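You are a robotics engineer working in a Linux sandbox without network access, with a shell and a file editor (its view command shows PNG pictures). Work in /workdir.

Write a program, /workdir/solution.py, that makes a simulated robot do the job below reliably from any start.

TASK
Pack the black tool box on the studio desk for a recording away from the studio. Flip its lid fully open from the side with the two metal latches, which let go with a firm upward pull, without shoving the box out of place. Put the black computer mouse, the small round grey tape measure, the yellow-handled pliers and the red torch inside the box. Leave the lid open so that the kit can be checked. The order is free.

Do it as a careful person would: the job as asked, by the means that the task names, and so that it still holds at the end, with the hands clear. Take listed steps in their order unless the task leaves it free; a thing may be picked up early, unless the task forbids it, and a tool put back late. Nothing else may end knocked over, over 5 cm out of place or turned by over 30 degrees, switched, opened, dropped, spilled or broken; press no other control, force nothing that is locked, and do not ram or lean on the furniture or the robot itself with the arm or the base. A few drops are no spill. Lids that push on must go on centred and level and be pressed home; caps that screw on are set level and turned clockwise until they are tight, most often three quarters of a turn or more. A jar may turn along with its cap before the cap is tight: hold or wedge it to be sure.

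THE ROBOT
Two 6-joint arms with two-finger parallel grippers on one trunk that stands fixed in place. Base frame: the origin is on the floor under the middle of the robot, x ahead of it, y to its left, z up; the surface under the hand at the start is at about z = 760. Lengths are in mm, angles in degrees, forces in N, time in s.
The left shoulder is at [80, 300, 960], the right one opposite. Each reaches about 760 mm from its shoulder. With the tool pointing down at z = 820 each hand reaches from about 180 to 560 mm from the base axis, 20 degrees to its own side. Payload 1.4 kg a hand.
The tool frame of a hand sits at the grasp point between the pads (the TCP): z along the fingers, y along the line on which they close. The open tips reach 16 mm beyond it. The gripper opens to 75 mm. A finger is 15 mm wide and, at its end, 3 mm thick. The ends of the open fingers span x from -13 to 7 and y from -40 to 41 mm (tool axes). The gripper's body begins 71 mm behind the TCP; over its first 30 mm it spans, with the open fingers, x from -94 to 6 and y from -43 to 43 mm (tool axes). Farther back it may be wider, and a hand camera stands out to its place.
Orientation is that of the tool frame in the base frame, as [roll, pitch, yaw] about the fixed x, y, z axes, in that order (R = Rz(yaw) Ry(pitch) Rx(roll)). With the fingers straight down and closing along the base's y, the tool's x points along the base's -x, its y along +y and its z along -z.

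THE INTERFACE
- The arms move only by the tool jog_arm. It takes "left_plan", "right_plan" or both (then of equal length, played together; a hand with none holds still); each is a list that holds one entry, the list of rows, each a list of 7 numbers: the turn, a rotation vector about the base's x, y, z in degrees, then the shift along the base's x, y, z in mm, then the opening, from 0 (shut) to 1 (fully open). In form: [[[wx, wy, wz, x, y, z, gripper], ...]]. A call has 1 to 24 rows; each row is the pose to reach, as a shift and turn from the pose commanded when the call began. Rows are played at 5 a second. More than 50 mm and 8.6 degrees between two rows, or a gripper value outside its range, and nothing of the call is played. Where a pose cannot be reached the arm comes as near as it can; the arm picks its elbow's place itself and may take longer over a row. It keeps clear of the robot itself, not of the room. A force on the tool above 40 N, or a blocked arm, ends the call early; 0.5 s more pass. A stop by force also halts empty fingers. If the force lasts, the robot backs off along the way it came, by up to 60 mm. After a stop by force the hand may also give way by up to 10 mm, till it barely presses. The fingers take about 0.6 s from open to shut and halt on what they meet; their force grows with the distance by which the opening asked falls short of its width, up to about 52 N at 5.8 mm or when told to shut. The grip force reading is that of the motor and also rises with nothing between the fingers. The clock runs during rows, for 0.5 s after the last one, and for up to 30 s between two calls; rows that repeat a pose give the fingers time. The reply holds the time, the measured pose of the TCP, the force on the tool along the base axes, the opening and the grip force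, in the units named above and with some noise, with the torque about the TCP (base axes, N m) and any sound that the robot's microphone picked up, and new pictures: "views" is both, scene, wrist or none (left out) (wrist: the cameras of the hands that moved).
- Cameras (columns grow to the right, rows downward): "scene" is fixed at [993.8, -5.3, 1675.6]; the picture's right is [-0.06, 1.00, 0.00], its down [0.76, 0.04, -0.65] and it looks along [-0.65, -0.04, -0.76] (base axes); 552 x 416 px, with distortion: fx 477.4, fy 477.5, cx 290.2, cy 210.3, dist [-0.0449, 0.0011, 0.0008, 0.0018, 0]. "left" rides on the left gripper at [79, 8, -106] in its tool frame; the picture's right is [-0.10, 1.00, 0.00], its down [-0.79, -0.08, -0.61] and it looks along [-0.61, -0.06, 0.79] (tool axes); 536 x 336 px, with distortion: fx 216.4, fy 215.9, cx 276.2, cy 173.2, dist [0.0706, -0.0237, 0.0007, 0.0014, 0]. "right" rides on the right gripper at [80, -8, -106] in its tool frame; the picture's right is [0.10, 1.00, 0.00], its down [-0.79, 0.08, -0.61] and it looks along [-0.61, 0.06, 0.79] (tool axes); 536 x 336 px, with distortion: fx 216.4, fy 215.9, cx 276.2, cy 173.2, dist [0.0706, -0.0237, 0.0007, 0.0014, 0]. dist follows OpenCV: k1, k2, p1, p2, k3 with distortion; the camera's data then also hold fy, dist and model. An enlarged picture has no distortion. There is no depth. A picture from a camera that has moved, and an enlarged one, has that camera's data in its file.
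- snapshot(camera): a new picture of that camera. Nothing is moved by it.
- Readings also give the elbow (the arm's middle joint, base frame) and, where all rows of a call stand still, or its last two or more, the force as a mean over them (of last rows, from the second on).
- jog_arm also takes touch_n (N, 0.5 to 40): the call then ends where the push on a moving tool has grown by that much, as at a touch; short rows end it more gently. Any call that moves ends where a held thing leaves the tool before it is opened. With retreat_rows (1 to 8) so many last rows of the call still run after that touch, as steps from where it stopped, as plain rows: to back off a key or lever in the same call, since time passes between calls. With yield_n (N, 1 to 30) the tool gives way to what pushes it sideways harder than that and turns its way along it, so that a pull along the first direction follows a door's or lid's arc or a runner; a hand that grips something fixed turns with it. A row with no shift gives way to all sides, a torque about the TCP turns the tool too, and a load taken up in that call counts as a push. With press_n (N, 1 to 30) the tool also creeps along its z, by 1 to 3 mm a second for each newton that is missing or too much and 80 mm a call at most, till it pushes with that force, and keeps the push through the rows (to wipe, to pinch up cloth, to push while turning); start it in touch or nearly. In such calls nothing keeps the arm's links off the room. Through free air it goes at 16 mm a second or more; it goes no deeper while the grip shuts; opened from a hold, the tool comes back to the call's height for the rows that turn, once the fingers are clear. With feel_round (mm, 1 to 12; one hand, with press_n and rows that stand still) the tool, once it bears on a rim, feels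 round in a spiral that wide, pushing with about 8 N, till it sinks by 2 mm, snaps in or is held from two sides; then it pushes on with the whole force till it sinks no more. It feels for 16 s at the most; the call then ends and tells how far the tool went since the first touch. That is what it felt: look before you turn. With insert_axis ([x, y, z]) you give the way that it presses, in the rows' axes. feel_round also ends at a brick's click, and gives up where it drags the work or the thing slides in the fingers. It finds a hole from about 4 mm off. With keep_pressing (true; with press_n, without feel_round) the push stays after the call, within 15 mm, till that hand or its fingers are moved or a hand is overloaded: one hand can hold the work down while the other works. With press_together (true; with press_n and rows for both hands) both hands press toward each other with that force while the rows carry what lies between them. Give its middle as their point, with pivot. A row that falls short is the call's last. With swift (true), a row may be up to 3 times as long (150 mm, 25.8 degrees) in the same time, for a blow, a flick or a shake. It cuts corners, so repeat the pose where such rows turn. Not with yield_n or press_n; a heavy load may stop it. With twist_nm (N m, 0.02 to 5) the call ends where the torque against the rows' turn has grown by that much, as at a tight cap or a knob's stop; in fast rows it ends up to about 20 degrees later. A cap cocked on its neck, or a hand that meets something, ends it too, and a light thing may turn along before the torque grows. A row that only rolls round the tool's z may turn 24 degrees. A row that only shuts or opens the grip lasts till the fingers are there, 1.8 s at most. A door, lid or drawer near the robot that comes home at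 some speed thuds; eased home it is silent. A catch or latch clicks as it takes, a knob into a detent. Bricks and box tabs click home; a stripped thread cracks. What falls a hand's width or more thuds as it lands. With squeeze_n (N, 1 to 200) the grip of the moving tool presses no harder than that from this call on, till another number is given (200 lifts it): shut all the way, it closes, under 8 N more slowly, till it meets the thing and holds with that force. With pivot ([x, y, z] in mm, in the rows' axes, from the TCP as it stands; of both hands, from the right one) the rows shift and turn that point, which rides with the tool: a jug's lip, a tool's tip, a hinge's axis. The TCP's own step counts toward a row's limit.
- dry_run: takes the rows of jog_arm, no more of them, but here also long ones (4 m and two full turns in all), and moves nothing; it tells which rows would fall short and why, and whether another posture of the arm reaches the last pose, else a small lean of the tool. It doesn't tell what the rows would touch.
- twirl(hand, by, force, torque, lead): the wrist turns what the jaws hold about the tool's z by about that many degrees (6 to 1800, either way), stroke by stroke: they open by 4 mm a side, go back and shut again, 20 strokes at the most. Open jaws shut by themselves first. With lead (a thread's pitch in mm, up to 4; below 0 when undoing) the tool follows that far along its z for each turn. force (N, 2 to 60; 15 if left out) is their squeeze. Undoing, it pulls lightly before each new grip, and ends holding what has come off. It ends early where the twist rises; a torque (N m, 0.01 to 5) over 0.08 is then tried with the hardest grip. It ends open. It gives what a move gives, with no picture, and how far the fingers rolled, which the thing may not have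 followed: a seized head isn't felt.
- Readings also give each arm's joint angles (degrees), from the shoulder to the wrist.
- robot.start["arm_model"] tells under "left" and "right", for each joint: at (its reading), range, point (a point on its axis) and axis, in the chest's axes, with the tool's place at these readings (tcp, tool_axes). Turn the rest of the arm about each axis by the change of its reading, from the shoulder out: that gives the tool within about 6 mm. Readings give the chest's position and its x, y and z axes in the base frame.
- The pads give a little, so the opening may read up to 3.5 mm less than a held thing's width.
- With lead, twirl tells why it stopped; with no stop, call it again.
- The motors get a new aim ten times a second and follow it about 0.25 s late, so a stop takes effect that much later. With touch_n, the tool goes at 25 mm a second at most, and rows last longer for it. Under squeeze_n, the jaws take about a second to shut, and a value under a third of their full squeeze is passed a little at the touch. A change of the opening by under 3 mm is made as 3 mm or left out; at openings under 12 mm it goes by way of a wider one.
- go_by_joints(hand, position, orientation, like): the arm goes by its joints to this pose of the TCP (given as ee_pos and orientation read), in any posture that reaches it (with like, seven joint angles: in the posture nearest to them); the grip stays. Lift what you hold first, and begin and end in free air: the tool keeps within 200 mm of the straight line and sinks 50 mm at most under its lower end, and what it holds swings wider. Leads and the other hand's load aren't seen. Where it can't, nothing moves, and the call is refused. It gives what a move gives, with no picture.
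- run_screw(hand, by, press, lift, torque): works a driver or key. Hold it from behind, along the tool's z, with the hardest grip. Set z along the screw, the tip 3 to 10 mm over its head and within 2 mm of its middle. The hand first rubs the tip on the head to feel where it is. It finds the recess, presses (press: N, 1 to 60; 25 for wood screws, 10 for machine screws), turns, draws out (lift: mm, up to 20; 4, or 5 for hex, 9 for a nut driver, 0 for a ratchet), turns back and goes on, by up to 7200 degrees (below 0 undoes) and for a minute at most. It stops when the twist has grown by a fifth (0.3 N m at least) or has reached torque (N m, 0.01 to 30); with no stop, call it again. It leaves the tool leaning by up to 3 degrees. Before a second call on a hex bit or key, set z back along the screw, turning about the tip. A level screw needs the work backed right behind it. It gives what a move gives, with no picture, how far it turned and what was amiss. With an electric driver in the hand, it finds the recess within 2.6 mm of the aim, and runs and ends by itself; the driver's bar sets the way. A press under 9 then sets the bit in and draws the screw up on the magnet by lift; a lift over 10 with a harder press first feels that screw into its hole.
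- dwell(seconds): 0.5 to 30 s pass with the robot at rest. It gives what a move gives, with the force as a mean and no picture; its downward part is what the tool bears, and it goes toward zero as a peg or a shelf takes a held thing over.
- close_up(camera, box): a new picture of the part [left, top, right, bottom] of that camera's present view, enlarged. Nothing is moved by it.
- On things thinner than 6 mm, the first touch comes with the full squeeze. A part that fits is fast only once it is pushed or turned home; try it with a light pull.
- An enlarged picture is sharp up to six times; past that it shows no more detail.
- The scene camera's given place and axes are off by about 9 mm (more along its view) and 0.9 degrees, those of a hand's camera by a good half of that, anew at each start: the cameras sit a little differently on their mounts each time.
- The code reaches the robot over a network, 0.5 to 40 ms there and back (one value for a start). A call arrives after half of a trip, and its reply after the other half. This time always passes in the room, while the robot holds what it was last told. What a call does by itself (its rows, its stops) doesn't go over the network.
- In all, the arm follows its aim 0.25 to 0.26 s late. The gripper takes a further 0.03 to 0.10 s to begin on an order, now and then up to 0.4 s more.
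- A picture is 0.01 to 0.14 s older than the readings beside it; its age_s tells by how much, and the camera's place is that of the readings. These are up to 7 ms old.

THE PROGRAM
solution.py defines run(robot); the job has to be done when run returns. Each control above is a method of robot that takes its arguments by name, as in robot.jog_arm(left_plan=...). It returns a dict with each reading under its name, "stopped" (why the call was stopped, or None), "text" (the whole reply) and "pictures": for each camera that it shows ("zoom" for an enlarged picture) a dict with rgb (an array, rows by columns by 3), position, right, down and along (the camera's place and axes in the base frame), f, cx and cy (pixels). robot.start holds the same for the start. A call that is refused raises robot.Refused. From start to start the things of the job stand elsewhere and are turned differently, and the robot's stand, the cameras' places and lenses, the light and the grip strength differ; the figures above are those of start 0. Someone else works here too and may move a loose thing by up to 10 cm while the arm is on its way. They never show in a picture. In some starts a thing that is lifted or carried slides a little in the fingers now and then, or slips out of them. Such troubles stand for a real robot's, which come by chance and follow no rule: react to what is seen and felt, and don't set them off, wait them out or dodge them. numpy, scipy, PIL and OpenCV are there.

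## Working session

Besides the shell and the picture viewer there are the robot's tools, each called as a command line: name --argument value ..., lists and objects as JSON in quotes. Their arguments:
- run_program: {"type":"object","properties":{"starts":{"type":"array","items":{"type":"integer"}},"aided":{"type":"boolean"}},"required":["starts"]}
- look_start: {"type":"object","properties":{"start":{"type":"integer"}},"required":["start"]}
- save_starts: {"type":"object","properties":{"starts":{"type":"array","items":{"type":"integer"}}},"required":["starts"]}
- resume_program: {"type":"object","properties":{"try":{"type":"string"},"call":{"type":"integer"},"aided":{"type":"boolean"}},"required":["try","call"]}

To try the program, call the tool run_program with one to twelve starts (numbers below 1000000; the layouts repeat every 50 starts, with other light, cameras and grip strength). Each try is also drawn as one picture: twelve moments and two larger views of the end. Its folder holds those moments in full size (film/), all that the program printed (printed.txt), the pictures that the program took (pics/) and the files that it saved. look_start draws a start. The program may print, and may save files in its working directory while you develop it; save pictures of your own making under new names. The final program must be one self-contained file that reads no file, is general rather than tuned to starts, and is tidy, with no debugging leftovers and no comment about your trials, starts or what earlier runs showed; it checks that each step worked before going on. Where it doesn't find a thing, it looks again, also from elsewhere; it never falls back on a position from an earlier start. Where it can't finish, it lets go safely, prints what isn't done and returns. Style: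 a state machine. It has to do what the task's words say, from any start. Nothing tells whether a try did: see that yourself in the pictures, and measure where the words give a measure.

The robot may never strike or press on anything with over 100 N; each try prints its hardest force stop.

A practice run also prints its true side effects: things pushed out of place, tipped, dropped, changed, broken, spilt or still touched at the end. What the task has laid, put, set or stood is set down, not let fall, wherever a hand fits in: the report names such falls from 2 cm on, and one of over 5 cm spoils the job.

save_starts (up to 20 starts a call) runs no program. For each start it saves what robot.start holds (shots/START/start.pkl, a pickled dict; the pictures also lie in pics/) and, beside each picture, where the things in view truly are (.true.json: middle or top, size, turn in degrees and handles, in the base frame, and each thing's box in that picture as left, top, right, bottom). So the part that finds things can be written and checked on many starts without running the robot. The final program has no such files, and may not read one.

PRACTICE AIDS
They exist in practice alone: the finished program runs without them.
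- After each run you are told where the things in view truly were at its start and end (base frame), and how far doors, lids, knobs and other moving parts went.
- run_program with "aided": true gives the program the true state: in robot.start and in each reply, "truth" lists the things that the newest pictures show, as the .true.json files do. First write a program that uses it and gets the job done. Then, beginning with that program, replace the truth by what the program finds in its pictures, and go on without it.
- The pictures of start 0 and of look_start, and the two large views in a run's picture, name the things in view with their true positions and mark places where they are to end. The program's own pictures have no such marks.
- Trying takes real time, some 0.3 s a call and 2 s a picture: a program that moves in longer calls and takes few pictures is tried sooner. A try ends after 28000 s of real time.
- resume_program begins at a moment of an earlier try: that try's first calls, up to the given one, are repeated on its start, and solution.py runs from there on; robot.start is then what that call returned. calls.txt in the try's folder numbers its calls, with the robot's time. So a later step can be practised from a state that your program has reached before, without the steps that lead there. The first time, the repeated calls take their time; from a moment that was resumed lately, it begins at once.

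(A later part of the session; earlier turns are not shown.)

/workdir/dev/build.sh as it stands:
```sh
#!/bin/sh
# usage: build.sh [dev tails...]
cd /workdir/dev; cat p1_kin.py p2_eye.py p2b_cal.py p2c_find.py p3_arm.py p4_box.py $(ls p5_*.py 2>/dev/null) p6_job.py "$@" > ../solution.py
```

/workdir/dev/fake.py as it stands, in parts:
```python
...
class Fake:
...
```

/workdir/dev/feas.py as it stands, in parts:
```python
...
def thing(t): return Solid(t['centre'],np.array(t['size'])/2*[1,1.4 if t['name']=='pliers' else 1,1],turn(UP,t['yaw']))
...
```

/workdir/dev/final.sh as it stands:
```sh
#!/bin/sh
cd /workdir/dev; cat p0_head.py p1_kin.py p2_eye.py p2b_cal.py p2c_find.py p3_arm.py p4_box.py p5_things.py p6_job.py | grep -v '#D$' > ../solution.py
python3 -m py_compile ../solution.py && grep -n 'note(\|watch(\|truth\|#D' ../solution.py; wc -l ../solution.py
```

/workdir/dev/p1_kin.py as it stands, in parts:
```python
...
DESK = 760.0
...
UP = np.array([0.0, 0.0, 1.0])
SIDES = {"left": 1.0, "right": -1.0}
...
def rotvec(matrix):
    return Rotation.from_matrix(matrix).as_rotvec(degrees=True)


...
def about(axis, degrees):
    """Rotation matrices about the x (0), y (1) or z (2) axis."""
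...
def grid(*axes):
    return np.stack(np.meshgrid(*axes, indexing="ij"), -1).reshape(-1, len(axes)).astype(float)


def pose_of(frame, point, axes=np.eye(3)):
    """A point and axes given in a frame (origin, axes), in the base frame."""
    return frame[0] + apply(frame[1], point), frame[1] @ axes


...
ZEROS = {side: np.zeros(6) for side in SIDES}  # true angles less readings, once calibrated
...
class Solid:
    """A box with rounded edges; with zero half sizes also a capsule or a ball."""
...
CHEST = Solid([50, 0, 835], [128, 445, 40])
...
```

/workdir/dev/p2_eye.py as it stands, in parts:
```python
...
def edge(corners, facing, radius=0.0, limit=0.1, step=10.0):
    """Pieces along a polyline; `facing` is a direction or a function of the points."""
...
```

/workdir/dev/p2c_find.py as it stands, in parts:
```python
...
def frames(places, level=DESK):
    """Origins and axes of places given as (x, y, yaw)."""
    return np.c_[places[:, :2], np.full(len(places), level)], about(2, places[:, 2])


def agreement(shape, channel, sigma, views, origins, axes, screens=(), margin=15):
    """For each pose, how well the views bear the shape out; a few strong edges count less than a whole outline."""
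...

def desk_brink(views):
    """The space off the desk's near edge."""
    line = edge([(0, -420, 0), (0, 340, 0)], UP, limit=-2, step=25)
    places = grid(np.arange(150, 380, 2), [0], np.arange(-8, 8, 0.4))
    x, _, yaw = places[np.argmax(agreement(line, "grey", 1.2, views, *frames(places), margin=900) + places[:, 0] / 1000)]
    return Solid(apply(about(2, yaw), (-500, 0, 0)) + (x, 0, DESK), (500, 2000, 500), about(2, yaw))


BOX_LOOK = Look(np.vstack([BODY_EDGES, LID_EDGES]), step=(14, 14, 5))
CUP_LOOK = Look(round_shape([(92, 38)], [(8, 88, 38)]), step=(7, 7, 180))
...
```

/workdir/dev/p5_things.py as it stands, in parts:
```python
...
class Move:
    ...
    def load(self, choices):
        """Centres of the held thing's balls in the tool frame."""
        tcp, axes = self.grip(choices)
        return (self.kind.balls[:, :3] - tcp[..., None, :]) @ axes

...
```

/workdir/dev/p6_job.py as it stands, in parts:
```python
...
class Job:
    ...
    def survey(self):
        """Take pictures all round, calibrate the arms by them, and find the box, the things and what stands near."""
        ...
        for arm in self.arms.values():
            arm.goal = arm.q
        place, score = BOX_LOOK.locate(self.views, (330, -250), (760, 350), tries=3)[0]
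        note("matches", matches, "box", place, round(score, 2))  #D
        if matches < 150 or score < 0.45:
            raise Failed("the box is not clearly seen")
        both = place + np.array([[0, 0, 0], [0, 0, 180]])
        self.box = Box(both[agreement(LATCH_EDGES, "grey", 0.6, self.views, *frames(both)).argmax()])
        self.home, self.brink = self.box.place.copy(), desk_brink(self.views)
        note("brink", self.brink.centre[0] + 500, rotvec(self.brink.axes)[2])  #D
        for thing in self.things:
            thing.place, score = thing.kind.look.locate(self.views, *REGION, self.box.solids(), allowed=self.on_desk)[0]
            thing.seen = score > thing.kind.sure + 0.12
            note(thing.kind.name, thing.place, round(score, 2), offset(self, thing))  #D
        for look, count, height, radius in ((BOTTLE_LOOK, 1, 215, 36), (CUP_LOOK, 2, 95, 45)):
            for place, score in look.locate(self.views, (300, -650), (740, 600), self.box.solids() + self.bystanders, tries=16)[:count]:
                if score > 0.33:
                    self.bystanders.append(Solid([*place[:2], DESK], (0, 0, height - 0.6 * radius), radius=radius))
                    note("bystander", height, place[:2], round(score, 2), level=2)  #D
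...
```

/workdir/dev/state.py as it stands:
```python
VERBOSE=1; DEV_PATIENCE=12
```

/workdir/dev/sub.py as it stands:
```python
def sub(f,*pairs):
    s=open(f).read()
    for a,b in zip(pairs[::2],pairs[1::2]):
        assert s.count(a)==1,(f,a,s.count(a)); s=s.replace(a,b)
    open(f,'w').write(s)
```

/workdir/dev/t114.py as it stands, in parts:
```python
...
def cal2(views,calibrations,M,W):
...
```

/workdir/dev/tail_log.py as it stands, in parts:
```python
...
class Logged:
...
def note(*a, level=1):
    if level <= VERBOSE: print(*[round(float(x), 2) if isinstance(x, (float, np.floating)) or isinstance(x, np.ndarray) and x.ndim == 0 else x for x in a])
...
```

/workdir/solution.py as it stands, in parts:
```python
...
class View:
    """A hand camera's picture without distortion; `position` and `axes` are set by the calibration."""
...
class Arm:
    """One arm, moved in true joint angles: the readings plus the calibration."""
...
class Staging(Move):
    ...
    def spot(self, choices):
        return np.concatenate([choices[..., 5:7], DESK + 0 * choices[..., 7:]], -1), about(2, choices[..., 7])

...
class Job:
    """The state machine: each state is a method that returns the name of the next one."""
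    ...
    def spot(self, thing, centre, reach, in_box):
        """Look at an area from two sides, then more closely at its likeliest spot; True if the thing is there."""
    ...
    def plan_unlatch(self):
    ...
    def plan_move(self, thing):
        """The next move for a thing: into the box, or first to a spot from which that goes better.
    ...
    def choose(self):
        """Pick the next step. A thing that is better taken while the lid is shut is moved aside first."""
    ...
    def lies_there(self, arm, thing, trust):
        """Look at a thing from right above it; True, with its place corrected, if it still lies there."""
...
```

```bash
cd /workdir/dev; export OMP_NUM_THREADS=1 OPENBLAS_NUM_THREADS=1; cat > /tmp/e.py <<'E'
from sub import sub
s=open('p2c_find.py').read()
a=s.index('def desk_brink'); b=s.index('BOX_LOOK =')
s=s[:a]+'''def front_edge(views, heights, near, far, skew):
    """The frame of straight edges that run across in front of the robot, at some heights over the desk."""
    lines = np.vstack([edge([(0, -420, z), (0, 340, z)], UP, limit=-2, step=25) for z in heights])
    places = grid(np.arange(near, far, 2), [0], np.arange(-skew, skew, 0.4))
    x, _, yaw = places[np.argmax(agreement(lines, "grey", 1.2, views, *frames(places), margin=900) + places[:, 0] / 1000)]
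    return np.array([x, 0, DESK]), about(2, yaw)


def desk_brink(views):
    """The space off the desk's near edge."""
    centre, axes = pose_of(front_edge(views, [0], 150, 380, 8), (-500, 0, 0))
    return Solid(centre, (500, 2000, 500), axes)


def seen_chest(views):
    """The robot's own chest plate, where the calibrated cameras see it."""
    centre, axes = pose_of(front_edge(views, [35, 115], 135, 200, 2.8), (-122, 0, 75))
    return Solid(centre, CHEST.half, axes)


'''+s[b:]
open('p2c_find.py','w').write(s)
sub('p6_job.py','''        self.home, self.brink = self.box.place.copy(), desk_brink(self.views)
        note("brink", self.brink.centre[0] + 500, rotvec(self.brink.axes)[2])  #D
''','''        self.home, self.brink, self.bystanders = self.box.place.copy(), desk_brink(self.views), [seen_chest(self.views)]
        note("brink", self.brink.centre[0] + 500, rotvec(self.brink.axes)[2], "chest", self.bystanders[0].centre[0] + 122, rotvec(self.bystanders[0].axes)[2])  #D
''')
E
PYTHONPATH=. python3 /tmp/e.py; cat > t115.py <<'E'
from t114 import *
np.set_printoptions(precision=1)
for f in sorted(glob.glob('/tmp/m_*.pkl'))[int(sys.argv[1])::2]:
    run,M,S=pickle.load(open(f,'rb')); V,C,_=survey(run,False); V=V[:22]
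    for s in SIDES: C[s].shift=S[s]
    next(cal2(V,C,M,0)); c=seen_chest(V); b=desk_brink(V)
    print(run,'chest %.0f %.1f brink %.0f %.1f'%(c.centre[0]+122,rotvec(c.axes)[2],b.centre[0]+500,rotvec(b.axes)[2]))
E
(python3 t115.py 0 > /tmp/a.txt 2>&1 & python3 t115.py 1 > /tmp/b.txt 2>&1; wait); cat /tmp/a.txt /tmp/b.txt
```

```text
051_start10 chest 155 -0.4 brink 267 -3.6
032_start19 chest 161 -0.8 brink 175 -3.6
066_start25 chest 167 -1.6 brink 186 -4.8
050_start4 chest 165 -1.2 brink 185 -4.4
051_start7 chest 161 -1.6 brink 229 -4.4
064_start72 chest 163 -1.2 brink 277 -4.0
064_start85 chest 163 -0.4 brink 227 -4.0
066_start94 chest 187 -0.8 brink 205 -4.0
032_start16 chest 163 1.2 brink 224 -1.6
059_start20 chest 167 0.8 brink 324 -2.0
038_start34 chest 165 2.4 brink 226 -0.8
066_start60 chest 153 -0.0 brink 269 -3.6
065_start70 chest 165 0.8 brink 324 -2.0
065_start75 chest 169 -2.8 brink 184 -4.8
065_start89 chest 159 -0.0 brink 223 -3.2
```

```bash
cd /workdir/dev; export OMP_NUM_THREADS=1 OPENBLAS_NUM_THREADS=1; cat > t116.py <<'E'
# replay a run's survey pictures through the real Job.survey, then spot/find/hover code paths
from off import *
run=sys.argv[1]
st,log=pickle.load(open('../runs/%s/log.pkl'%run,'rb'))
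snaps=[]; reply=st
for n,kw,r in log[:48]:
    if n in('jog_arm','dwell'): reply=r
    if n=='snapshot' and kw['camera']!='scene': snaps.append(View(kw['camera'],{**reply,'pictures':r['pictures']}))
n=int(run.split('start')[1]); R=Logged(Fake(n%50)); R.aided=False; R.start=st; job=Job(R)
real=Arm.look; it=iter(snaps); Arm.look=lambda s: next(it)
print(job.survey(),ZEROS); Arm.look=real
print(job.choose()); l,b=job.plan_unlatch(); print(l.side,l.choice,l.value,b.value)
job.box.angle=105; job.thing=job.things[3]
m,v,loss=job.plan_move(job.thing); print(type(m).__name__,m.side,m.choice,v,loss)
print(job.lies_there(job.arms['left'],job.thing,1)); print(job.spot(job.thing,job.thing.place[:2],70,False))
E
python3 t116.py 066_start94 && ./build.sh state.py tail_log.py && python3 -m py_compile ../solution.py && echo built
```

```text
matches 799 box [506.2  84.7 176.2] 0.62
brink 205.22 -4.0 chest 187.01 -0.8
pliers [ 289.2 -401.3  420.9] 0.71 [-9.2  0.3  0.1]
torch [ 266.  -173.3   36.7] 0.75 [-22.    3.3   0.3]
mouse [ 464.4 -267.2  214.9] 0.6 [-19.4   8.2   3.1]
tape measure [247.2  27.1 188.3] 0.56 [ -23.2    2.9 -178.3]
choose {'left': array([ 0.2, -0.2, -0.4, -5.4, -1.9,  1. ]), 'right': array([-1.2, -0.3,  0.4, -4.1, -0.4,  3.1])}
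choose
left [-0.7 18.2 -2.3 -0.9 -0.7] 17.44603955511586 12.979260714564077
Staging left [ -0.6  22.4  -5.2  -0.8  35.  345.8 -81.1  -3.7] 3.1411549358851794 20.78454913168059
  hover hidden
True
  spot 2 False tape measure [ -43.   -70.  -188.3] 0.0 
False
built
```

run_program --starts '[44,57,63]' --aided true

```text
start 44: the program ran to its end; ended at 1046 s after 514 calls; force stops 1, the hardest at 40 N; side effects: tool box was pushed out of place; picture: runs/067_start44/film.png
truly, at the start (base frame, mm): tool box lid middle [480.0, 90.0, 927.0], turned to -0.0 degrees (shut 0.0, open 105.0); computer mouse middle [445.0, -259.0, 779.0], turned 128.0 degrees; tool box middle [480.0, 91.0, 821.0], turned -3.0 degrees; tape measure middle [224.0, 30.0, 793.0], turned 10.0 degrees; pliers middle [280.0, -401.0, 768.0], turned 61.0 degrees; torch middle [244.0, -170.0, 782.0], turned 37.0 degrees; notepad middle [380.0, 430.0, 764.0], turned -90.0 degrees; water bottle middle [590.0, 390.0, 866.0], turned -90.0 degrees; lid middle [590.0, 390.0, 970.0], turned -90.0 degrees; tumbler middle [490.0, -510.0, 806.0], turned -90.0 degrees; controller record key middle [670.0, -284.0, 794.0], slid to -0.0 (shut 0.0, open 3.0); controller play key middle [670.0, -318.0, 794.0], slid to -0.0 (shut 0.0, open 3.0); controller arm key middle [670.0, -250.0, 794.0], slid to -0.0 (shut 0.0, open 3.0); controller stop key middle [670.0, -352.0, 794.0], slid to -0.0 (shut 0.0, open 3.0); controller undo key middle [670.0, -386.0, 794.0], slid to -0.0 (shut 0.0, open 3.0); transport controller middle [710.0, -370.0, 775.0], turned -90.0 degrees
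truly, at the end (base frame, mm): tool box lid middle [404.0, -272.0, 931.0], turned to 2.1 degrees (shut 0.0, open 105.0); computer mouse middle [431.0, -403.0, 779.0], turned 84.0 degrees; tool box middle [404.0, -273.0, 822.0], turned -2.0 degrees; tape measure middle [201.0, 26.0, 793.0], turned -3.0 degrees; pliers middle [272.0, -439.0, 768.0], turned 44.0 degrees; torch middle [181.0, -323.0, 782.0], turned -79.0 degrees; tumbler middle [490.0, -510.0, 806.0], turned -90.0 degrees; notepad middle [380.0, 430.0, 764.0], turned -90.0 degrees; controller arm key middle [670.0, -250.0, 794.0], slid to -0.0 (shut 0.0, open 3.0); lid middle [590.0, 390.0, 970.0], turned -90.0 degrees; transport controller middle [710.0, -370.0, 775.0], turned -90.0 degrees; mug middle [520.0, -630.0, 807.0], turned -30.0 degrees; water bottle middle [590.0, 390.0, 866.0], turned -90.0 degrees; controller level fader middle [715.0, -485.0, 798.0], slid to 35.0 (shut 0.0, open 70.0)
truly, parts that move: tool box lid turns from 0 (shut) to 105 (open) degrees: -0 at the start, -0 to 15.7 on the way, 2.1 at the end; controller record key slides from 0 (shut) to 3 (open) mm: -0 at the start, -0 to -0 on the way, -0 at the end; controller play key slides from 0 (shut) to 3 (open) mm: -0 at the start, -0 to -0 on the way, -0 at the end; controller arm key slides from 0 (shut) to 3 (open) mm: -0 at the start, -0 to -0 on the way, -0 at the end; controller stop key slides from 0 (shut) to 3 (open) mm: -0 at the start, -0 to -0 on the way, -0 at the end; controller undo key slides from 0 (shut) to 3 (open) mm: -0 at the start, -0 to -0 on the way, -0 at the end; interface mute key slides from 0 (shut) to 3 (open) mm: -0 at the start, -0 to -0 on the way, -0 at the end; interface speaker pair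 key slides from 0 (shut) to 3 (open) mm: -0 at the start, -0 to -0 on the way, -0 at the end
.3]
box fit [ -4.9 -16.4  -7.6] 1.43 0.3 0.13
box fit [ -6.3 -23.9  -2. ] 2.57 0.4 0.11
== 342 open_lid t 685
lift right 103 [ 0.2 24.1  1.3 11.5 -0.1] 17 None
  call 358 STOP row 9 (right hand): the held thing left the tool
open_lid: the carry bar is not in the hand
== 358 recover t 718
  adrift left [ 0.5  1.3 -0.4]
  adrift right [ 1.  -0.2 -0.3]
box fit [  0.  -40.7   0.3] 4.0 0.33 0.17
box fit [ -2.  -32.1   0. ] 4.0 0.39 0.14
== 372 open_lid t 739
lift right 103 [ 0.4 29.6  4.9 11.4 -0.7] 16 None
  call 386 STOP row 10 (right hand): the held thing left the tool
open_lid: the carry bar is not in the hand
== 386 recover t 776
  adrift left [ 1.7  0.8 -2.1]
  adrift right [ 0.3 -0.8 -0.2]
box fit [ -6.1 -43.9  -2.2] 4.0 0.27 0.16
box fit [ -4.3 -40.6  -1.3] 3.09 0.38 0.15
== 400 open_lid t 798
lift right 103 [ 0.2 23.6  5.  22.3  0.1] 16 None
  call 412 STOP row 10 (right hand): the held thing left the tool
open_lid: the carry bar is not in the hand
== 412 recover t 834
  adrift left [ 0.2  0.5 -0.1]
  adrift right [ 0.8 -1.6  0.6]
box fit [  5.  -44.5   1.4] 2.91 0.3 0.1
box fit [  1.2 -48.8  -1.2] 2.7 0.38 0.12
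== 426 open_lid t 855
lift right 103 [ 0.1 29.5  4.4 23.1 -3.3] 15 None
  call 439 STOP row 10 (right hand): the held thing left the tool
open_lid: the carry bar is not in the hand
== 439 recover t 891
  adrift left [-0.3  0.4 -1.2]
  adrift right [ 0.7 -0.7 -1.1]
box fit [-11.  -37.1  -1.2] 4.0 0.38 0.11
box fit [-10.  -37.6  -1.9] 3.21 0.42 0.16
== 453 open_lid t 913
lift right 103 [ 0.2 33.9  4.7 23.2 -1.8] 15 None
  call 464 STOP row 8 (right hand): the held thing left the tool
open_lid: the carry bar is not in the hand
== 464 recover t 943
  adrift left [-0.9  0.6 -1. ]
  adrift right [-0.   0.2  1.2]
box fit [ -8.7 -30.6   0.4] 2.44 0.38 0.09
== 474 open_lid t 955
lift right 103 [ 0.8 38.5  9.  24.  -2.1] 14 None
  call 486 STOP row 10 (right hand): the held thing left the tool
open_lid: the carry bar is not in the hand
== 486 recover t 988
  adrift left [ 1.1 -0.3  1.3]
  adrift right [ 0.   0.5 -1.6]
box fit [ -8.  -39.9  -1.2] 2.46 0.34 0.11
box fit [ -0.  -50.9  -0.8] 0.13 0.4 0.17
== 501 open_lid t 1016
lift right 103 [ 0.3 43.9 12.  24.8 -5.3] 13 None
  call 514 STOP row 10 (right hand): the held thing left the tool
open_lid: the carry bar is not in the hand
== 514 recover t 1046
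Not done: the pliers is not in the box; the torch is not in the box; the mouse is not in the box; the tape measure is not in the box; the lid is not open.

start 57: the program ran to its end; ended at 728 s after 392 calls; force stops 0; side effects: none; picture: runs/067_start57/film.png
truly, at the start (base frame, mm): tool box lid middle [575.0, -3.0, 927.0], turned to -0.0 degrees (shut 0.0, open 105.0); computer mouse middle [576.0, -388.0, 779.0], turned -54.0 degrees; tool box middle [574.0, -3.0, 821.0], turned 89.0 degrees; tape measure middle [341.0, 234.0, 793.0], turned -109.0 degrees; pliers middle [399.0, -444.0, 768.0], turned -61.0 degrees; torch middle [325.0, 7.0, 782.0], turned -124.0 degrees; notepad middle [430.0, 430.0, 764.0], turned -90.0 degrees; water bottle middle [640.0, 390.0, 866.0], turned -90.0 degrees; tumbler middle [540.0, -510.0, 806.0], turned -90.0 degrees; lid middle [640.0, 390.0, 970.0], turned -90.0 degrees; controller record key middle [720.0, -284.0, 794.0], slid to -0.0 (shut 0.0, open 3.0); controller play key middle [720.0, -318.0, 794.0], slid to -0.0 (shut 0.0, open 3.0); controller arm key middle [720.0, -250.0, 794.0], slid to -0.0 (shut 0.0, open 3.0); controller stop key middle [720.0, -352.0, 794.0], slid to -0.0 (shut 0.0, open 3.0); controller undo key middle [720.0, -386.0, 794.0], slid to -0.0 (shut 0.0, open 3.0); controller bounce key middle [720.0, -420.0, 794.0], slid to -0.0 (shut 0.0, open 3.0)
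truly, at the end (base frame, mm): tool box lid middle [409.0, 5.0, 977.0], turned to 105.0 degrees (shut 0.0, open 105.0); computer mouse middle [558.0, -115.0, 797.0], turned -4.0 degrees; tool box middle [583.0, -8.0, 821.0], turned 86.0 degrees; pliers middle [583.0, -95.0, 772.0], turned 79.0 degrees; torch middle [615.0, -97.0, 789.0], turned -70.0 degrees; notepad middle [430.0, 430.0, 764.0], turned -90.0 degrees; lid middle [640.0, 390.0, 970.0], turned -90.0 degrees; tumbler middle [540.0, -510.0, 806.0], turned -90.0 degrees; water bottle middle [640.0, 390.0, 866.0], turned -90.0 degrees; mug middle [570.0, -630.0, 807.0], turned -30.0 degrees
truly, parts that move: tool box lid turns from 0 (shut) to 105 (open) degrees: -0 at the start, -0 to 105 on the way, 105 at the end; controller record key slides from 0 (shut) to 3 (open) mm: -0 at the start, -0 to -0 on the way, -0 at the end; controller play key slides from 0 (shut) to 3 (open) mm: -0 at the start, -0 to -0 on the way, -0 at the end; controller arm key slides from 0 (shut) to 3 (open) mm: -0 at the start, -0 to -0 on the way, -0 at the end; controller stop key slides from 0 (shut) to 3 (open) mm: -0 at the start, -0 to -0 on the way, -0 at the end; controller undo key slides from 0 (shut) to 3 (open) mm: -0 at the start, -0 to -0 on the way, -0 at the end; controller bounce key slides from 0 (shut) to 3 (open) mm: -0 at the start, -0 to -0 on the way, -0 at the end; interface mute key slides from 0 (shut) to 3 (open) mm: -0 at the start, -0 to -0 on the way, -0 at the end
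   -17.7   58.1  104.7   33.8  -17.3] -8.81 loss 8.9 fall 33.92
  hover [ 2.  -0.3 -0.7] 0.59 rival [0. 0. 0.] 0.59 true z [ 0. 44.] tilt 0 [4.4 4.8 0.9]
  hover [-0.5  0.1  0.1] 0.56 rival [-0.   0.1  0. ] 0.56 true z [ 0. 44.] tilt 0 [4.9 4.7 0.8]
  down [ 1.5  0.6 -4.8] dz 3.87 107.55
  grip 28.3 [-0.8  0.5 -0.4]
  over 28.0 true z [109. 220.] tilt 25 
  set 28.0 [ 3.5 -1.   8.3] true z [  2. 108.] tilt 23 
  left true z [-3. 62.] tilt 72 [30.7 11.5 -0.9]
  spot 2 True torch [ 22.6   4.5 360.1] 0.63 true z [-3. 62.] tilt 72 [ 8.2  7.1 -1. ]
mouse Packing right [  -0.5    4.7   -6.5    5.7   89.7 -113.7    9.5   31.6   78.4   36.1    0.5] 0.77 loss 0.3 fall 31.44
  hover [ 2.6 -3.6 -2.5] 0.47 rival [ 1.1  0.6 -4.3] 0.52 true z [ 0. 38.] tilt 0 [ 9.2 11.3 -4.6]
  hover [ 1.3  1.3 -0.4] 0.37 rival [ 56.6 -54.5 242.2] 0.4 true z [ 0. 38.] tilt 0 [ 8.   9.8 -4.3]
  down [0.6 1.4 0.7] dz -0.84 44.04
  grip 57.4 [1.7 2.7 1.4]
  over 57.4 true z [138. 235.] tilt 31 
  set 57.4 [-2.6 -1.7  1.1] true z [  5. 102.] tilt 31 
  left true z [15. 59.] tilt 3 [4.5 9.7 8.1]
  spot 2 True mouse [-43.3  45.  180.4] 0.41 true z [15. 59.] tilt 3 [  47.8  -35.3 -172.3]
  spot 3 True mouse [ 2.4  6.  14.8] 0.41 true z [15. 59.] tilt 3 [ 2.   3.7 -6.6]
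tape measure Packing right [  -0.5   34.8   -2.3    0.4   88.  -123.2  -28.3   68.6   80.1   37.1  -11.8] 4.86 loss 1.22 fall 29.89
  hover [ 4.3 14.   0.9] 0.43 rival [0.  0.1 0. ] 0.43 true z [ 0. 67.] tilt 1 [  -3.7   -9.7 -179.1]
  hover [ 1.2  9.8 -4. ] 0.36 rival [ -0.2  -0.6 178.9] 0.37 true z [ 0. 67.] tilt 1 [  -4.6  -18.8 -175.1]
  down [ 2.  -0.5 -0.5] dz -0.7 43.37
  grip 31.9 [3.8 0.1 1.2]
  call 344 STOP row 10 (right hand): the held thing left the tool
  call 344 heard: thud, thud
put: the right arm met something on its way
== 344 recover t 641
  slipped at [ 346.   256.5 1115.4] 0.0 true z [-714. -647.] tilt 1 [-63.7 -63.5  84.9]
  adrift left [ 0.2  1.2 -1. ]
  adrift right [ 0.4 -0.7  0.4]
box fit [7.8 3.1 0.1] 106.84 0.34 0.19
== 357 find t 657
  spot 2 False tape measure [ 19.4   3.3 -70.3] 0.27 unseen
  spot 3 False tape measure [ 23.2   6.1 -74.1] 0.24 true z [-714. -647.] tilt 1 [ -99.1 -101.2  152.1]
  spot 4 False tape measure [  66.5 -113.7  228. ] 0.25 unseen
  spot 2 True tape measure [ 145.5 -388.4  187.5] 0.35 unseen
  spot 3 True tape measure [ 144.9 -389.9    6.6] 0.42 unseen
== 384 finish t 702
box fit [-6.4  3.1 -0. ] 104.68 0.37 0.12
== 392 done t 728
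The kit is in the box and the lid is open.

start 63: the program ran to its end; ended at 883 s after 445 calls; force stops 1, the hardest at 40 N; side effects: computer mouse was let fall 2 cm into its place; pliers was let fall 2 cm into its place; picture: runs/067_start63/film.png
truly, at the start (base frame, mm): tool box lid middle [597.0, 89.0, 927.0], turned to -0.0 degrees (shut 0.0, open 105.0); computer mouse middle [627.0, -266.0, 779.0], turned -162.0 degrees; tool box middle [596.0, 89.0, 821.0], turned 84.0 degrees; tape measure middle [316.0, 160.0, 793.0], turned 97.0 degrees; pliers middle [448.0, -325.0, 768.0], turned 170.0 degrees; torch middle [352.0, -190.0, 782.0], turned -74.0 degrees; notepad middle [480.0, 480.0, 764.0], turned -90.0 degrees; tumbler middle [590.0, -460.0, 806.0], turned -90.0 degrees; water bottle middle [690.0, 440.0, 866.0], turned -90.0 degrees; mug middle [620.0, -580.0, 807.0], turned -30.0 degrees; controller stop key middle [770.0, -302.0, 794.0], slid to -0.0 (shut 0.0, open 3.0); controller play key middle [770.0, -268.0, 794.0], slid to -0.0 (shut 0.0, open 3.0); controller undo key middle [770.0, -336.0, 794.0], slid to -0.0 (shut 0.0, open 3.0); controller record key middle [770.0, -234.0, 794.0], slid to -0.0 (shut 0.0, open 3.0); controller bounce key middle [770.0, -370.0, 794.0], slid to -0.0 (shut 0.0, open 3.0); controller arm key middle [770.0, -200.0, 794.0], slid to -0.0 (shut 0.0, open 3.0)
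truly, at the end (base frame, mm): tool box lid middle [398.0, 121.0, 977.0], turned to 105.0 degrees (shut 0.0, open 105.0); computer mouse middle [622.0, -7.0, 788.0], turned -179.0 degrees; tool box middle [572.0, 102.0, 821.0], turned 84.0 degrees; tape measure middle [555.0, -41.0, 780.0], turned 96.0 degrees; pliers middle [574.0, 86.0, 772.0], turned 125.0 degrees; torch middle [508.0, 58.0, 790.0], turned -97.0 degrees; notepad middle [480.0, 480.0, 764.0], turned -90.0 degrees; tumbler middle [590.0, -460.0, 806.0], turned -90.0 degrees
truly, parts that move: tool box lid turns from 0 (shut) to 105 (open) degrees: -0 at the start, -0 to 105 on the way, 105 at the end; controller stop key slides from 0 (shut) to 3 (open) mm: -0 at the start, -0 to -0 on the way, -0 at the end; controller play key slides from 0 (shut) to 3 (open) mm: -0 at the start, -0 to -0 on the way, -0 at the end; controller undo key slides from 0 (shut) to 3 (open) mm: -0 at the start, -0 to -0 on the way, -0 at the end; controller record key slides from 0 (shut) to 3 (open) mm: -0 at the start, -0 to -0 on the way, -0 at the end; controller bounce key slides from 0 (shut) to 3 (open) mm: -0 at the start, -0 to -0 on the way, -0 at the end; controller arm key slides from 0 (shut) to 3 (open) mm: -0 at the start, -0 to -0 on the way, -0 at the end; interface mute key slides from 0 (shut) to 3 (open) mm: -0 at the start, -0 to -0 on the way, -0 at the end
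.] tilt 9 [ -4.  -11.4   5. ]
  spot 2 True mouse [-61.2  17.  371.3] 0.35 true z [ 0. 57.] tilt 9 [ 57.2 -28.4  -6.2]
  spot 3 True mouse [-57.8  18.8 186.9] 0.3 true z [ 0. 57.] tilt 9 [ 53.7 -30.1 178.1]
  spot 4 True mouse [-33.2  73.2 401.6] 0.35 true z [ 0. 57.] tilt 9 [ 29.1 -84.6 -36.6]
  spot 2 True mouse [ 26.9 -88.8 122.5] 0.36 true z [ 0. 57.] tilt 9 [ -30.9   77.4 -117.4]
  spot 3 True mouse [-99.6  27.6 184.2] 0.35 true z [ 0. 57.] tilt 9 [  95.6  -39.  -179.2]
  spot 4 True mouse [-100.4   26.8  186.8] 0.31 true z [ 0. 57.] tilt 9 [ 96.4 -38.2 178.2]
  spot 2 False mouse [-29.7 409.9 281.4] 0.42 true z [ 0. 57.] tilt 9 [ 25.6 -61.2  83.7]
  spot 3 False mouse [-60.9 355.8 271.4] 0.36 true z [ 0. 57.] tilt 9 [56.9 -7.2 93.7]
  spot 4 False mouse [-282.6  428.8  184.7] 0.39 true z [ 0. 57.] tilt 9 [ -81.4  -80.1 -179.6]
mouse Staging left [  -0.5   10.9    0.6   -0.2   90.   321.6 -138.4  -17.8] -8.66 loss 8.0 fall 0.0
  hover [8.7 3.  2.1] 0.22 rival [ 60.9 -81.7  85.1] 0.36 true z [ 0. 57.] tilt 9 [-90.1 -83.1 178.2]
== 362 find t 716
  spot 2 False mouse [123.  -76.4  82.8] 0.32 true z [ 0. 57.] tilt 9 [155.6  -3.7  97.6]
  spot 3 False mouse [  -8.  -142.3  177.6] 0.32 true z [ 0. 57.] tilt 9 [-73.4  62.2   2.7]
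  spot 4 False mouse [  -4.6 -140.     2.2] 0.31 true z [ 0. 57.] tilt 9 [-76.8  59.9 178.2]
  spot 2 True mouse [ 196.9 -293.6  168.3] 0.33 true z [ 0. 57.] tilt 9 [  81.7 -146.5   12.1]
  spot 3 True mouse [ 310.8 -314.4  182.1] 0.32 true z [ 0. 57.] tilt 9 [ -32.2 -125.7   -1.7]
  spot 4 True mouse [ 190.9 -328.   173.8] 0.4 true z [ 0. 57.] tilt 9 [  87.7 -112.1    6.6]
tape measure Packing right [   0.5    9.4   -9.1   -0.4   57.  -129.5  -38.5   57.5   77.7   28.2  -19.5] 12.8 loss 0.0 fall 8.87
  hover [ 0.4 -0.   2.7] 0.36 rival [   5.4   -9.8 -182.9] 0.3 true z [ 0. 67.] tilt 1 [ -8.1  -1.5 177.7]
  hover [-3.1  0.9  0.5] 0.33 rival [   0.1    0.5 -179.9] 0.33 true z [ 0. 67.] tilt 1 [ -4.8  -2.5 178.6]
  down [-3.  -0.3 -1.7] dz 2.21 43.79
  grip 32.0 [-3.2  1.3 -1.9]
  over 32.0 true z [129. 220.] tilt 24 
  set 32.0 [ 4.4 -1.6 30.8] true z [ 31. 124.] tilt 28 
  left true z [ 4. 36.] tilt 90 [ -57.7  -20.6 -168.5]
  spot 2 True tape measure [-54.7 -22.2 125.2] 0.42 true z [ 4. 36.] tilt 90 [-2.9  1.6 66.3]
  spot 3 True tape measure [-54.  -22.1 486.2] 0.48 true z [ 4. 36.] tilt 90 [-3.7  1.5 65.3]
== 436 finish t 851
box fit [-5.7  2.2  0. ] 102.38 0.33 0.18
== 445 done t 883
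The kit is in the box and the lid is open.
```

```bash
cd /workdir; head -75 runs/067_start44/printed.txt | cut -c1-200; cat dev/t82.py
```

```text
== 0 survey t 0
matches 697 box [506.1  88.1 176.3] 0.56
brink 202.99 -3.6 chest 187.01 -0.8
pliers [ 292.9 -404.8  420.6] 0.71 [-12.9   3.8   0.4]
torch [ 267.5 -173.2   36.8] 0.74 [-23.5   3.2   0.2]
mouse [ 469.7 -267.3  215.6] 0.59 [-24.7   8.3   2.4]
tape measure [246.9  28.8 188.5] 0.47 [ -22.9    1.2 -178.5]
== 48 unlatch t 86
lift left 18 [ 0.5 31.2 -4.6  0.7  2.2] 16 Knock [ -1.2  -6.4  10.1 138.5] 9
  call 75 left  SHORT (row 1: the arm can't take that pose from this posture; short by 0.0 mm and 4.0 degrees)
  call 82 STOP row 3 (right hand): the force on the tool passed its limit at 40 N
83 blow 0 width 22.0 | lid -0.0 z 1 1 box [ 7.3 11.5] -2.0
unlatch: the hands were stopped short
== 87 recover t 172
  anchor left [  2.9 -11.3  -8. ] [-3.6  0.2 -0.9]
  adrift left [-0.1 -1.3  6.5]
  adrift right [ 0.7 -0.8  4.1]
box fit [ 3.1 -5.8 -1.1] 3.83 0.33 0
== 99 unlatch t 188
lift right 18 [ 1.  43.4  2.1  4.2 13.9] 12 Flick [  0.3  18.    0.  -97.8] 13
174 blow 1 width 21.9 | lid -0.0 z 1 1 box [20.4  9.4] 1.0
  call 206 right SHORT (row 1: the arm can't take that pose from this posture; short by 0.0 mm and 7.0 degrees)
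  call 207 right SHORT (row 1: the arm can't take that pose from this posture; short by 3.0 mm and 3.0 degrees)
  call 208 right SHORT (row 1: the arm can't take that pose from this posture; short by 7.0 mm and 4.0 degrees)
  call 212 STOP row 6 (right hand): the held thing left the tool
unlatch: the carry bar is not in the hand
== 212 recover t 397
  adrift left [ 0.1 -1.2  0.5]
  adrift right [ 0.7 -0.5  0.2]
box fit [-14.3 -20.8   2.7] 4.0 0.39 0
== 224 unlatch t 415
lift right 18 [ 0.1 24.3 -8.2 -2.   8.7] 16 Flick [  0.1  11.    0.  -91.6] 13
  call 239 STOP row 4 (right hand): the held thing left the tool
unlatch: the carry bar is not in the hand
== 239 recover t 456
  adrift left [-1.2 -0.6 -0.4]
  adrift right [ 0.7  0.3 -4.7]
box fit [ -5.6 -11.7   0.3] 4.0 0.38 0
== 253 unlatch t 484
lift right 18 [ 1.  22.4 -8.4 -3.6  2.1] 17 Flick [  0.1   9.1   0.  -83.8] 13
  call 268 STOP row 5 (right hand): the held thing left the tool
unlatch: the carry bar is not in the hand
== 268 recover t 526
  adrift left [ 0.1 -0.9 -0.6]
  adrift right [ 0.9 -0.  -4. ]
box fit [ -2.8 -14.7   2.8] 4.0 0.35 0
== 284 unlatch t 564
lift right 18 [ 0.4 21.4 -6.5 -4.1  0.3] 17 Flick [ -0.1   4.3   0.1 -93.2] 13
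  call 297 STOP row 13 (right hand): the held thing left the tool
unlatch: the carry bar is not in the hand
== 298 recover t 608
  adrift left [-0.4 -0.5  0.5]
  adrift right [-0.3  1.2  1.1]
box fit [-0.6  0.7  1.2] 4.0 0.35 0.13
== 312 open_lid t 635
lift right 103 [ 0.7 23.9 -3.2 10.4 -0.1] 17 None
  call 328 STOP row 8 (right hand): the held thing left the tool
open_lid: the carry bar is not in the hand
== 328 recover t 666
  adrift left [0.6 1.5 0. ]
  adrift right [ 0.2 -0.1  0.3]
box fit [ -4.9 -16.4  -7.6] 1.43 0.3 0.13
box fit [ -6.3 -23.9  -2. ] 2.57 0.4 0.11
== 342 open_lid t 685
lift right 103 [ 0.2 24.1  1.3 11.5 -0.1] 17 None
  call 358 STOP row 9 (right hand): the held thing left the tool
open_lid: the carry bar is not in the hand
== 358 recover t 718
  adrift left [ 0.5  1.3 -0.4]
  adrift right [ 1.  -0.2 -0.3]
box fit [  0.  -40.7   0.3] 4.0 0.33 0.17
box fit [ -2.  -32.1   0. ] 4.0 0.39 0.14
== 372 open_lid t 739
lift right 103 [ 0.4 29.6  4.9 11.4 -0.7] 16 None
  call 386 STOP row 10 (right hand): the held thing left the tool
import pickle,sys,numpy as np
np.set_printoptions(precision=2,suppress=True,linewidth=220)
st,log=pickle.load(open('../runs/%s/log.pkl'%sys.argv[1],'rb')); base=pickle.load(open('../runs/%s/ckpt.pkl'%sys.argv[1],'rb'))[0][0]
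s=sys.argv[2]
for rng in sys.argv[3:]:
  a,b=map(int,rng.split('-'))
  for c in range(a,b+1):
    n,kw,r=log[c-1-base]
    T={t['name']:t for t in r.get('truth',[])}
    lid=(T['tool box lid']['now'] if 'tool box lid' in T else '', T['tool box']['centre'] if 'tool box' in T else '')
    if n!='jog_arm': print(c,n,lid); continue
    p=kw.get(s+'_plan')
    print(c,kw.get('squeeze_n'),len(p[0]) if p else '-',np.round(p[0][-1],0) if p else '',*[r.get(s+k) for k in ('_ee_pos','_orientation','_force','_torque','_gripper_width')],*lid,'CLICK'*('click' in r['text']),'STOP'*bool(r['stopped']))
  print()
```

View /workdir/runs/067_start44/film.png

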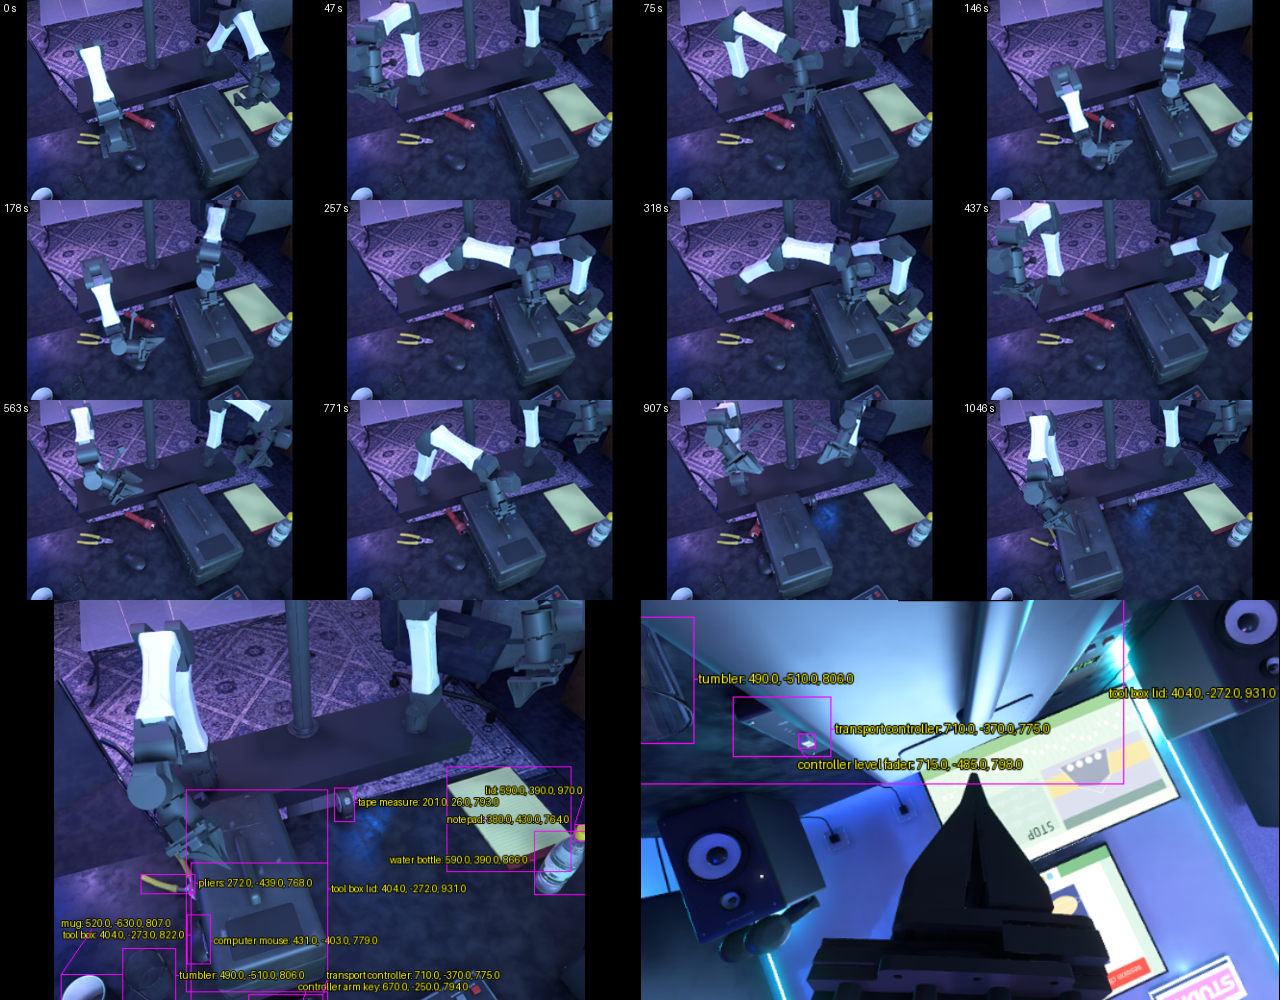

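```bash
cd /workdir/dev; python3 - <<'E'
import pickle
for run in ('067_start44','066_start94'):
    st,log=pickle.load(open('../runs/%s/log.pkl'%run,'rb'))
    for t in st['truth']:
        if 'tool box' in t['name']: print(run,t)
E
python3 t82.py 067_start44 right 176-212 | cut -c1-230
```

```text
067_start44 {'name': 'tool box lid', 'centre': [480.0, 90.0, 927.0], 'handles': [[474.0, -16.0, 890.0]], 'moves': 'turns', 'axis': [-1.0, 0.05, 0.0], 'pivot': [486.0, 197.0, 884.0], 'now': -0.0, 'shut_open': [0.0, 105.0]}
067_start44 {'name': 'tool box', 'centre': [480.0, 91.0, 821.0], 'size': [400.0, 208.0, 123.0], 'yaw': -3.0, 'tilt': 0, 'foot_top_z': [760.0, 883.0]}
066_start94 {'name': 'tool box lid', 'centre': [480.0, 90.0, 927.0], 'handles': [[474.0, -16.0, 890.0]], 'moves': 'turns', 'axis': [-1.0, 0.05, 0.0], 'pivot': [486.0, 197.0, 884.0], 'now': -0.0, 'shut_open': [0.0, 105.0]}
066_start94 {'name': 'tool box', 'centre': [480.0, 91.0, 821.0], 'size': [400.0, 208.0, 123.0], 'yaw': -3.0, 'tilt': 0, 'foot_top_z': [760.0, 883.0]}
176 14 2 [-1. -0.  2. -7.  3.  6.  0.] [456.3, 73.3, 953.8] [-177.3, 38.6, -177.1] [7.4, 8.5, -3.0] [-0.15, 0.06, -0.02] 22.0 -0.0 [459.0, 83.0, 822.0]  
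177 14 3 [ -5.   1.  -1.  -0.  -8. -27.   0.] [457.1, 72.1, 953.0] [-176.1, 39.3, -176.6] [3.2, 4.4, 1.1] [-0.01, 0.24, 0.21] 22.0 -0.0 [459.0, 83.0, 822.0]  
178 14 3 [0. 0. 0. 0. 0. 0. 0.] [457.1, 72.1, 952.7] [-176.0, 39.3, -176.6] [0.1, 0.4, -0.8] [0.03, 0.22, 0.16] 22.0 -0.0 [459.0, 83.0, 822.0]  
179 200 3 [0. 0. 0. 0. 0. 0. 1.] [465.1, 72.6, 957.4] [-175.9, 41.9, -177.4] [-0.5, 0.1, -0.2] [0.0, 0.11, 0.03] 50.0 -0.0 [459.0, 83.0, 822.0]  
180 200 5 [ -3.   2.  -0. -16.   2. -14.   1.] [453.5, 74.4, 954.0] [-173.2, 40.6, -176.1] [-0.3, -1.1, 0.1] [-0.02, 0.04, 0.06] 50.0 -0.0 [459.0, 83.0, 822.0]  
181 200 3 [ 0.  0.  0.  8. -1. -6.  0.] [457.9, 74.9, 951.5] [-173.1, 40.7, -176.0] [-4.4, -4.1, -0.6] [0.01, -0.01, 0.01] 29.0 -0.0 [459.0, 83.0, 822.0]  
182 2 5 [0. 0. 0. 0. 0. 0. 0.] [458.2, 72.3, 951.7] [-172.2, 40.6, -175.5] [-1.8, -0.1, 2.0] [0.08, -0.09, -0.02] 22.6 -0.0 [459.0, 83.0, 822.0]  
183 18 3 [0. 0. 0. 0. 0. 0. 0.] [458.3, 72.4, 951.8] [-172.1, 40.6, -175.4] [-5.4, -5.5, -0.6] [0.12, -0.11, 0.15] 22.3 -0.0 [459.0, 83.0, 822.0]  
184 18 6 [10. -7. -1. 12. -1. 58.  0.] [458.9, 71.6, 952.7] [-178.0, 40.8, -178.3] [5.4, 7.1, -4.7] [-0.22, 0.0, 0.18] 22.1 0.0 [459.0, 83.0, 822.0]  
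185 18 5 [ 3. -1. -0.  3.  0. 11.  0.] [458.4, 70.7, 953.2] [-179.9, 40.7, -179.6] [5.2, 8.1, -7.0] [-0.27, 0.01, 0.14] 22.2 0.0 [459.0, 82.0, 822.0]  
186 18 5 [ 1. -1. -0.  2.  0.  7.  0.] [457.8, 69.6, 953.4] [179.2, 40.7, 179.7] [2.0, 4.4, -10.1] [-0.22, -0.09, 0.14] 22.2 0.0 [458.0, 81.0, 822.0]  
187 18 5 [ 0. -0.  0.  0. -0.  0.  0.] [457.3, 69.1, 953.3] [178.5, 40.4, 179.3] [6.0, 8.2, -7.4] [-0.26, 0.01, 0.18] 22.2 0.0 [457.0, 81.0, 822.0]  
188 14 2 [ -3.   4.   2.  -6.   4. -40.   0.] [456.8, 69.2, 952.3] [178.8, 40.3, 179.8] [1.6, 4.8, -0.1] [-0.07, 0.11, -0.11] 22.2 -0.0 [457.0, 81.0, 822.0]  
189 14 11 [ -8.   2.  -1.  -7.  -5. -14.   0.] [455.7, 70.5, 954.4] [-174.1, 39.9, -176.0] [1.9, 1.8, -2.1] [-0.13, 0.18, 0.25] 22.1 -0.0 [457.0, 81.0, 822.0]  
190 14 3 [ 0. -0.  0.  0.  0.  0.  0.] [455.7, 70.4, 954.1] [-174.1, 39.9, -175.9] [-3.0, -4.7, -3.1] [0.08, 0.12, 0.28] 22.1 -0.0 [457.0, 81.0, 822.0]  
191 200 2 [-0.  1.  2. -3.  2. -1.  0.] [455.4, 70.2, 954.0] [-173.9, 39.8, -175.3] [2.2, 4.1, 0.6] [0.08, 0.06, 0.0] 21.8 -0.0 [457.0, 81.0, 822.0]  
192 200 24 [ -3.   1.  -1.  13.   5. -16.   0.] [462.2, 75.0, 956.4] [-171.2, 38.1, -173.9] [-3.3, -3.6, 1.6] [0.38, 0.08, 0.14] 21.9 -0.0 [460.0, 84.0, 822.0]  
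193 200 2 [ 1. -1. -0.  7.  4. -1.  0.] [470.7, 81.2, 969.6] [-173.6, 41.2, -175.5] [-5.6, -3.4, 3.6] [0.39, 0.07, 0.29] 21.9 -0.0 [468.0, 89.0, 822.0]  
194 200 2 [  1.   0.   2. -10.  -3.  26.   0.] [467.5, 77.1, 953.7] [-170.9, 39.1, -173.6] [2.0, 2.4, -2.1] [-0.24, 0.18, -0.14] 21.9 -0.0 [469.0, 90.0, 822.0]  
195 200 3 [0. 0. 0. 0. 0. 0. 1.] [468.8, 78.6, 954.7] [-171.4, 39.5, -174.0] [0.6, 1.7, -2.6] [-0.07, 0.09, -0.02] 49.9 -0.0 [469.0, 90.0, 822.0]  
196 200 15 [ -0.   1.  -0.  -8.   1. -17.   1.] [464.9, 80.5, 961.0] [-173.9, 40.8, -175.5] [1.7, 2.6, 1.2] [-0.04, -0.01, -0.01] 49.9 -0.0 [469.0, 90.0, 822.0]  
197 200 3 [ -1.   1.   0.   9.  -2. -15.   0.] [469.7, 80.4, 951.9] [-173.3, 40.5, -175.1] [-8.9, -10.4, -2.4] [0.04, -0.03, -0.06] 28.8 -0.0 [469.0, 90.0, 822.0]  
198 2 5 [ -4.   6.   1. -15.  -9. -35.   0.] [468.6, 80.1, 950.4] [-173.2, 40.1, -175.1] [-1.6, 0.0, 8.7] [0.3, -0.08, -0.04] 23.6 -0.0 [469.0, 90.0, 822.0]  
199 200 3 [0. 0. 0. 0. 0. 0. 0.] [468.4, 79.2, 950.6] [-173.0, 40.1, -174.9] [-1.4, 0.5, 9.8] [0.01, 0.08, -0.24] 21.8 -0.0 [469.0, 91.0, 822.0]  
200 200 16 [ 14. -19.  -5.  31.   7. 157.   0.] [467.2, 75.0, 962.1] [-173.3, 39.6, -176.1] [4.3, 5.3, -15.3] [0.06, -0.05, 0.02] 21.8 0.1 [461.0, 81.0, 826.0]  
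201 200 2 [ 0. -0.  0. -4. -3. 12.  0.] [462.1, 70.0, 968.8] [-172.4, 38.9, -175.5] [3.4, 5.7, -16.0] [-0.06, 0.07, 0.0] 21.8 0.1 [455.0, 74.0, 833.0]  
202 200 2 [ 1. -1.  0. -0.  0.  8.  0.] [460.5, 69.5, 998.7] [-175.5, 40.9, -177.4] [-4.9, -5.9, -18.1] [0.1, 0.05, 0.04] 21.8 0.1 [454.0, 74.0, 853.0]  
203 14 3 [ -4.   9.   2. -13.  -1. -50.   0.] [452.6, 75.4, 981.6] [-175.7, 37.6, -176.5] [4.6, 7.2, -6.1] [-0.03, 0.14, 0.13] 22.3 12.9 [448.0, 67.0, 822.0]  
204 14 16 [ -3.   3.   1.   5.   5. -60.   0.] [458.4, 65.6, 961.1] [-172.0, 38.7, -173.9] [3.5, 5.8, 3.5] [-0.19, 0.19, -0.06] 21.9 2.2 [458.0, 73.0, 822.0]  
205 14 3 [ 0. -0.  0.  0.  0.  0.  0.] [458.4, 65.6, 960.9] [-172.0, 38.6, -173.8] [1.7, 2.4, 2.5] [-0.16, 0.19, -0.09] 21.9 2.2 [458.0, 73.0, 822.0]  
206 200 3 [0. 0. 0. 0. 0. 0. 1.] [457.9, 65.7, 960.0] [-171.8, 38.7, -173.5] [2.2, 3.5, 2.2] [-0.06, 0.01, 0.04] 49.9 2.1 [458.0, 73.0, 822.0]  
207 200 9 [ -3.   2.   0. -22. -10. -17.   1.] [455.5, 62.4, 951.7] [-167.7, 34.9, -170.7] [0.9, -0.1, -0.4] [-0.04, 0.07, 0.04] 49.9 2.1 [458.0, 73.0, 822.0]  
208 200 24 [-3.  3.  0. -3. -1. -9.  0.] [459.4, 64.3, 961.9] [-168.8, 36.6, -171.4] [1.4, 0.8, 0.0] [-0.01, -0.02, -0.01] 28.9 2.1 [458.0, 73.0, 822.0]  
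209 2 5 [ 1. -2. -0.  4.  2. 10.  0.] [458.5, 64.1, 964.6] [-169.4, 36.5, -171.7] [-2.3, -1.6, 0.6] [-0.04, -0.06, -0.04] 22.1 2.4 [458.0, 73.0, 822.0]  
210 18 3 [0. 0. 0. 0. 0. 0. 0.] [457.3, 62.9, 963.7] [-169.3, 36.1, -171.7] [-3.7, -3.8, 0.6] [-0.01, -0.14, -0.06] 22.0 2.5 [458.0, 73.0, 822.0]  
211 18 6 [ 9. -5. -1.  9. -4. 41.  0.] [452.5, 57.9, 974.7] [-177.3, 36.4, -176.0] [-1.8, -0.4, -8.4] [0.0, 0.03, 0.05] 22.3 7.0 [450.0, 60.0, 822.0]  
212 18 6 [10. -2.  0.  3. -9. 21.  0.] [469.3, 52.9, 1027.7] [164.3, 42.8, 170.9] [-0.4, 0.1, 1.1] [-0.03, 0.01, 0.0] 0.0 2.1 [450.0, 56.0, 822.0]  STOP
```

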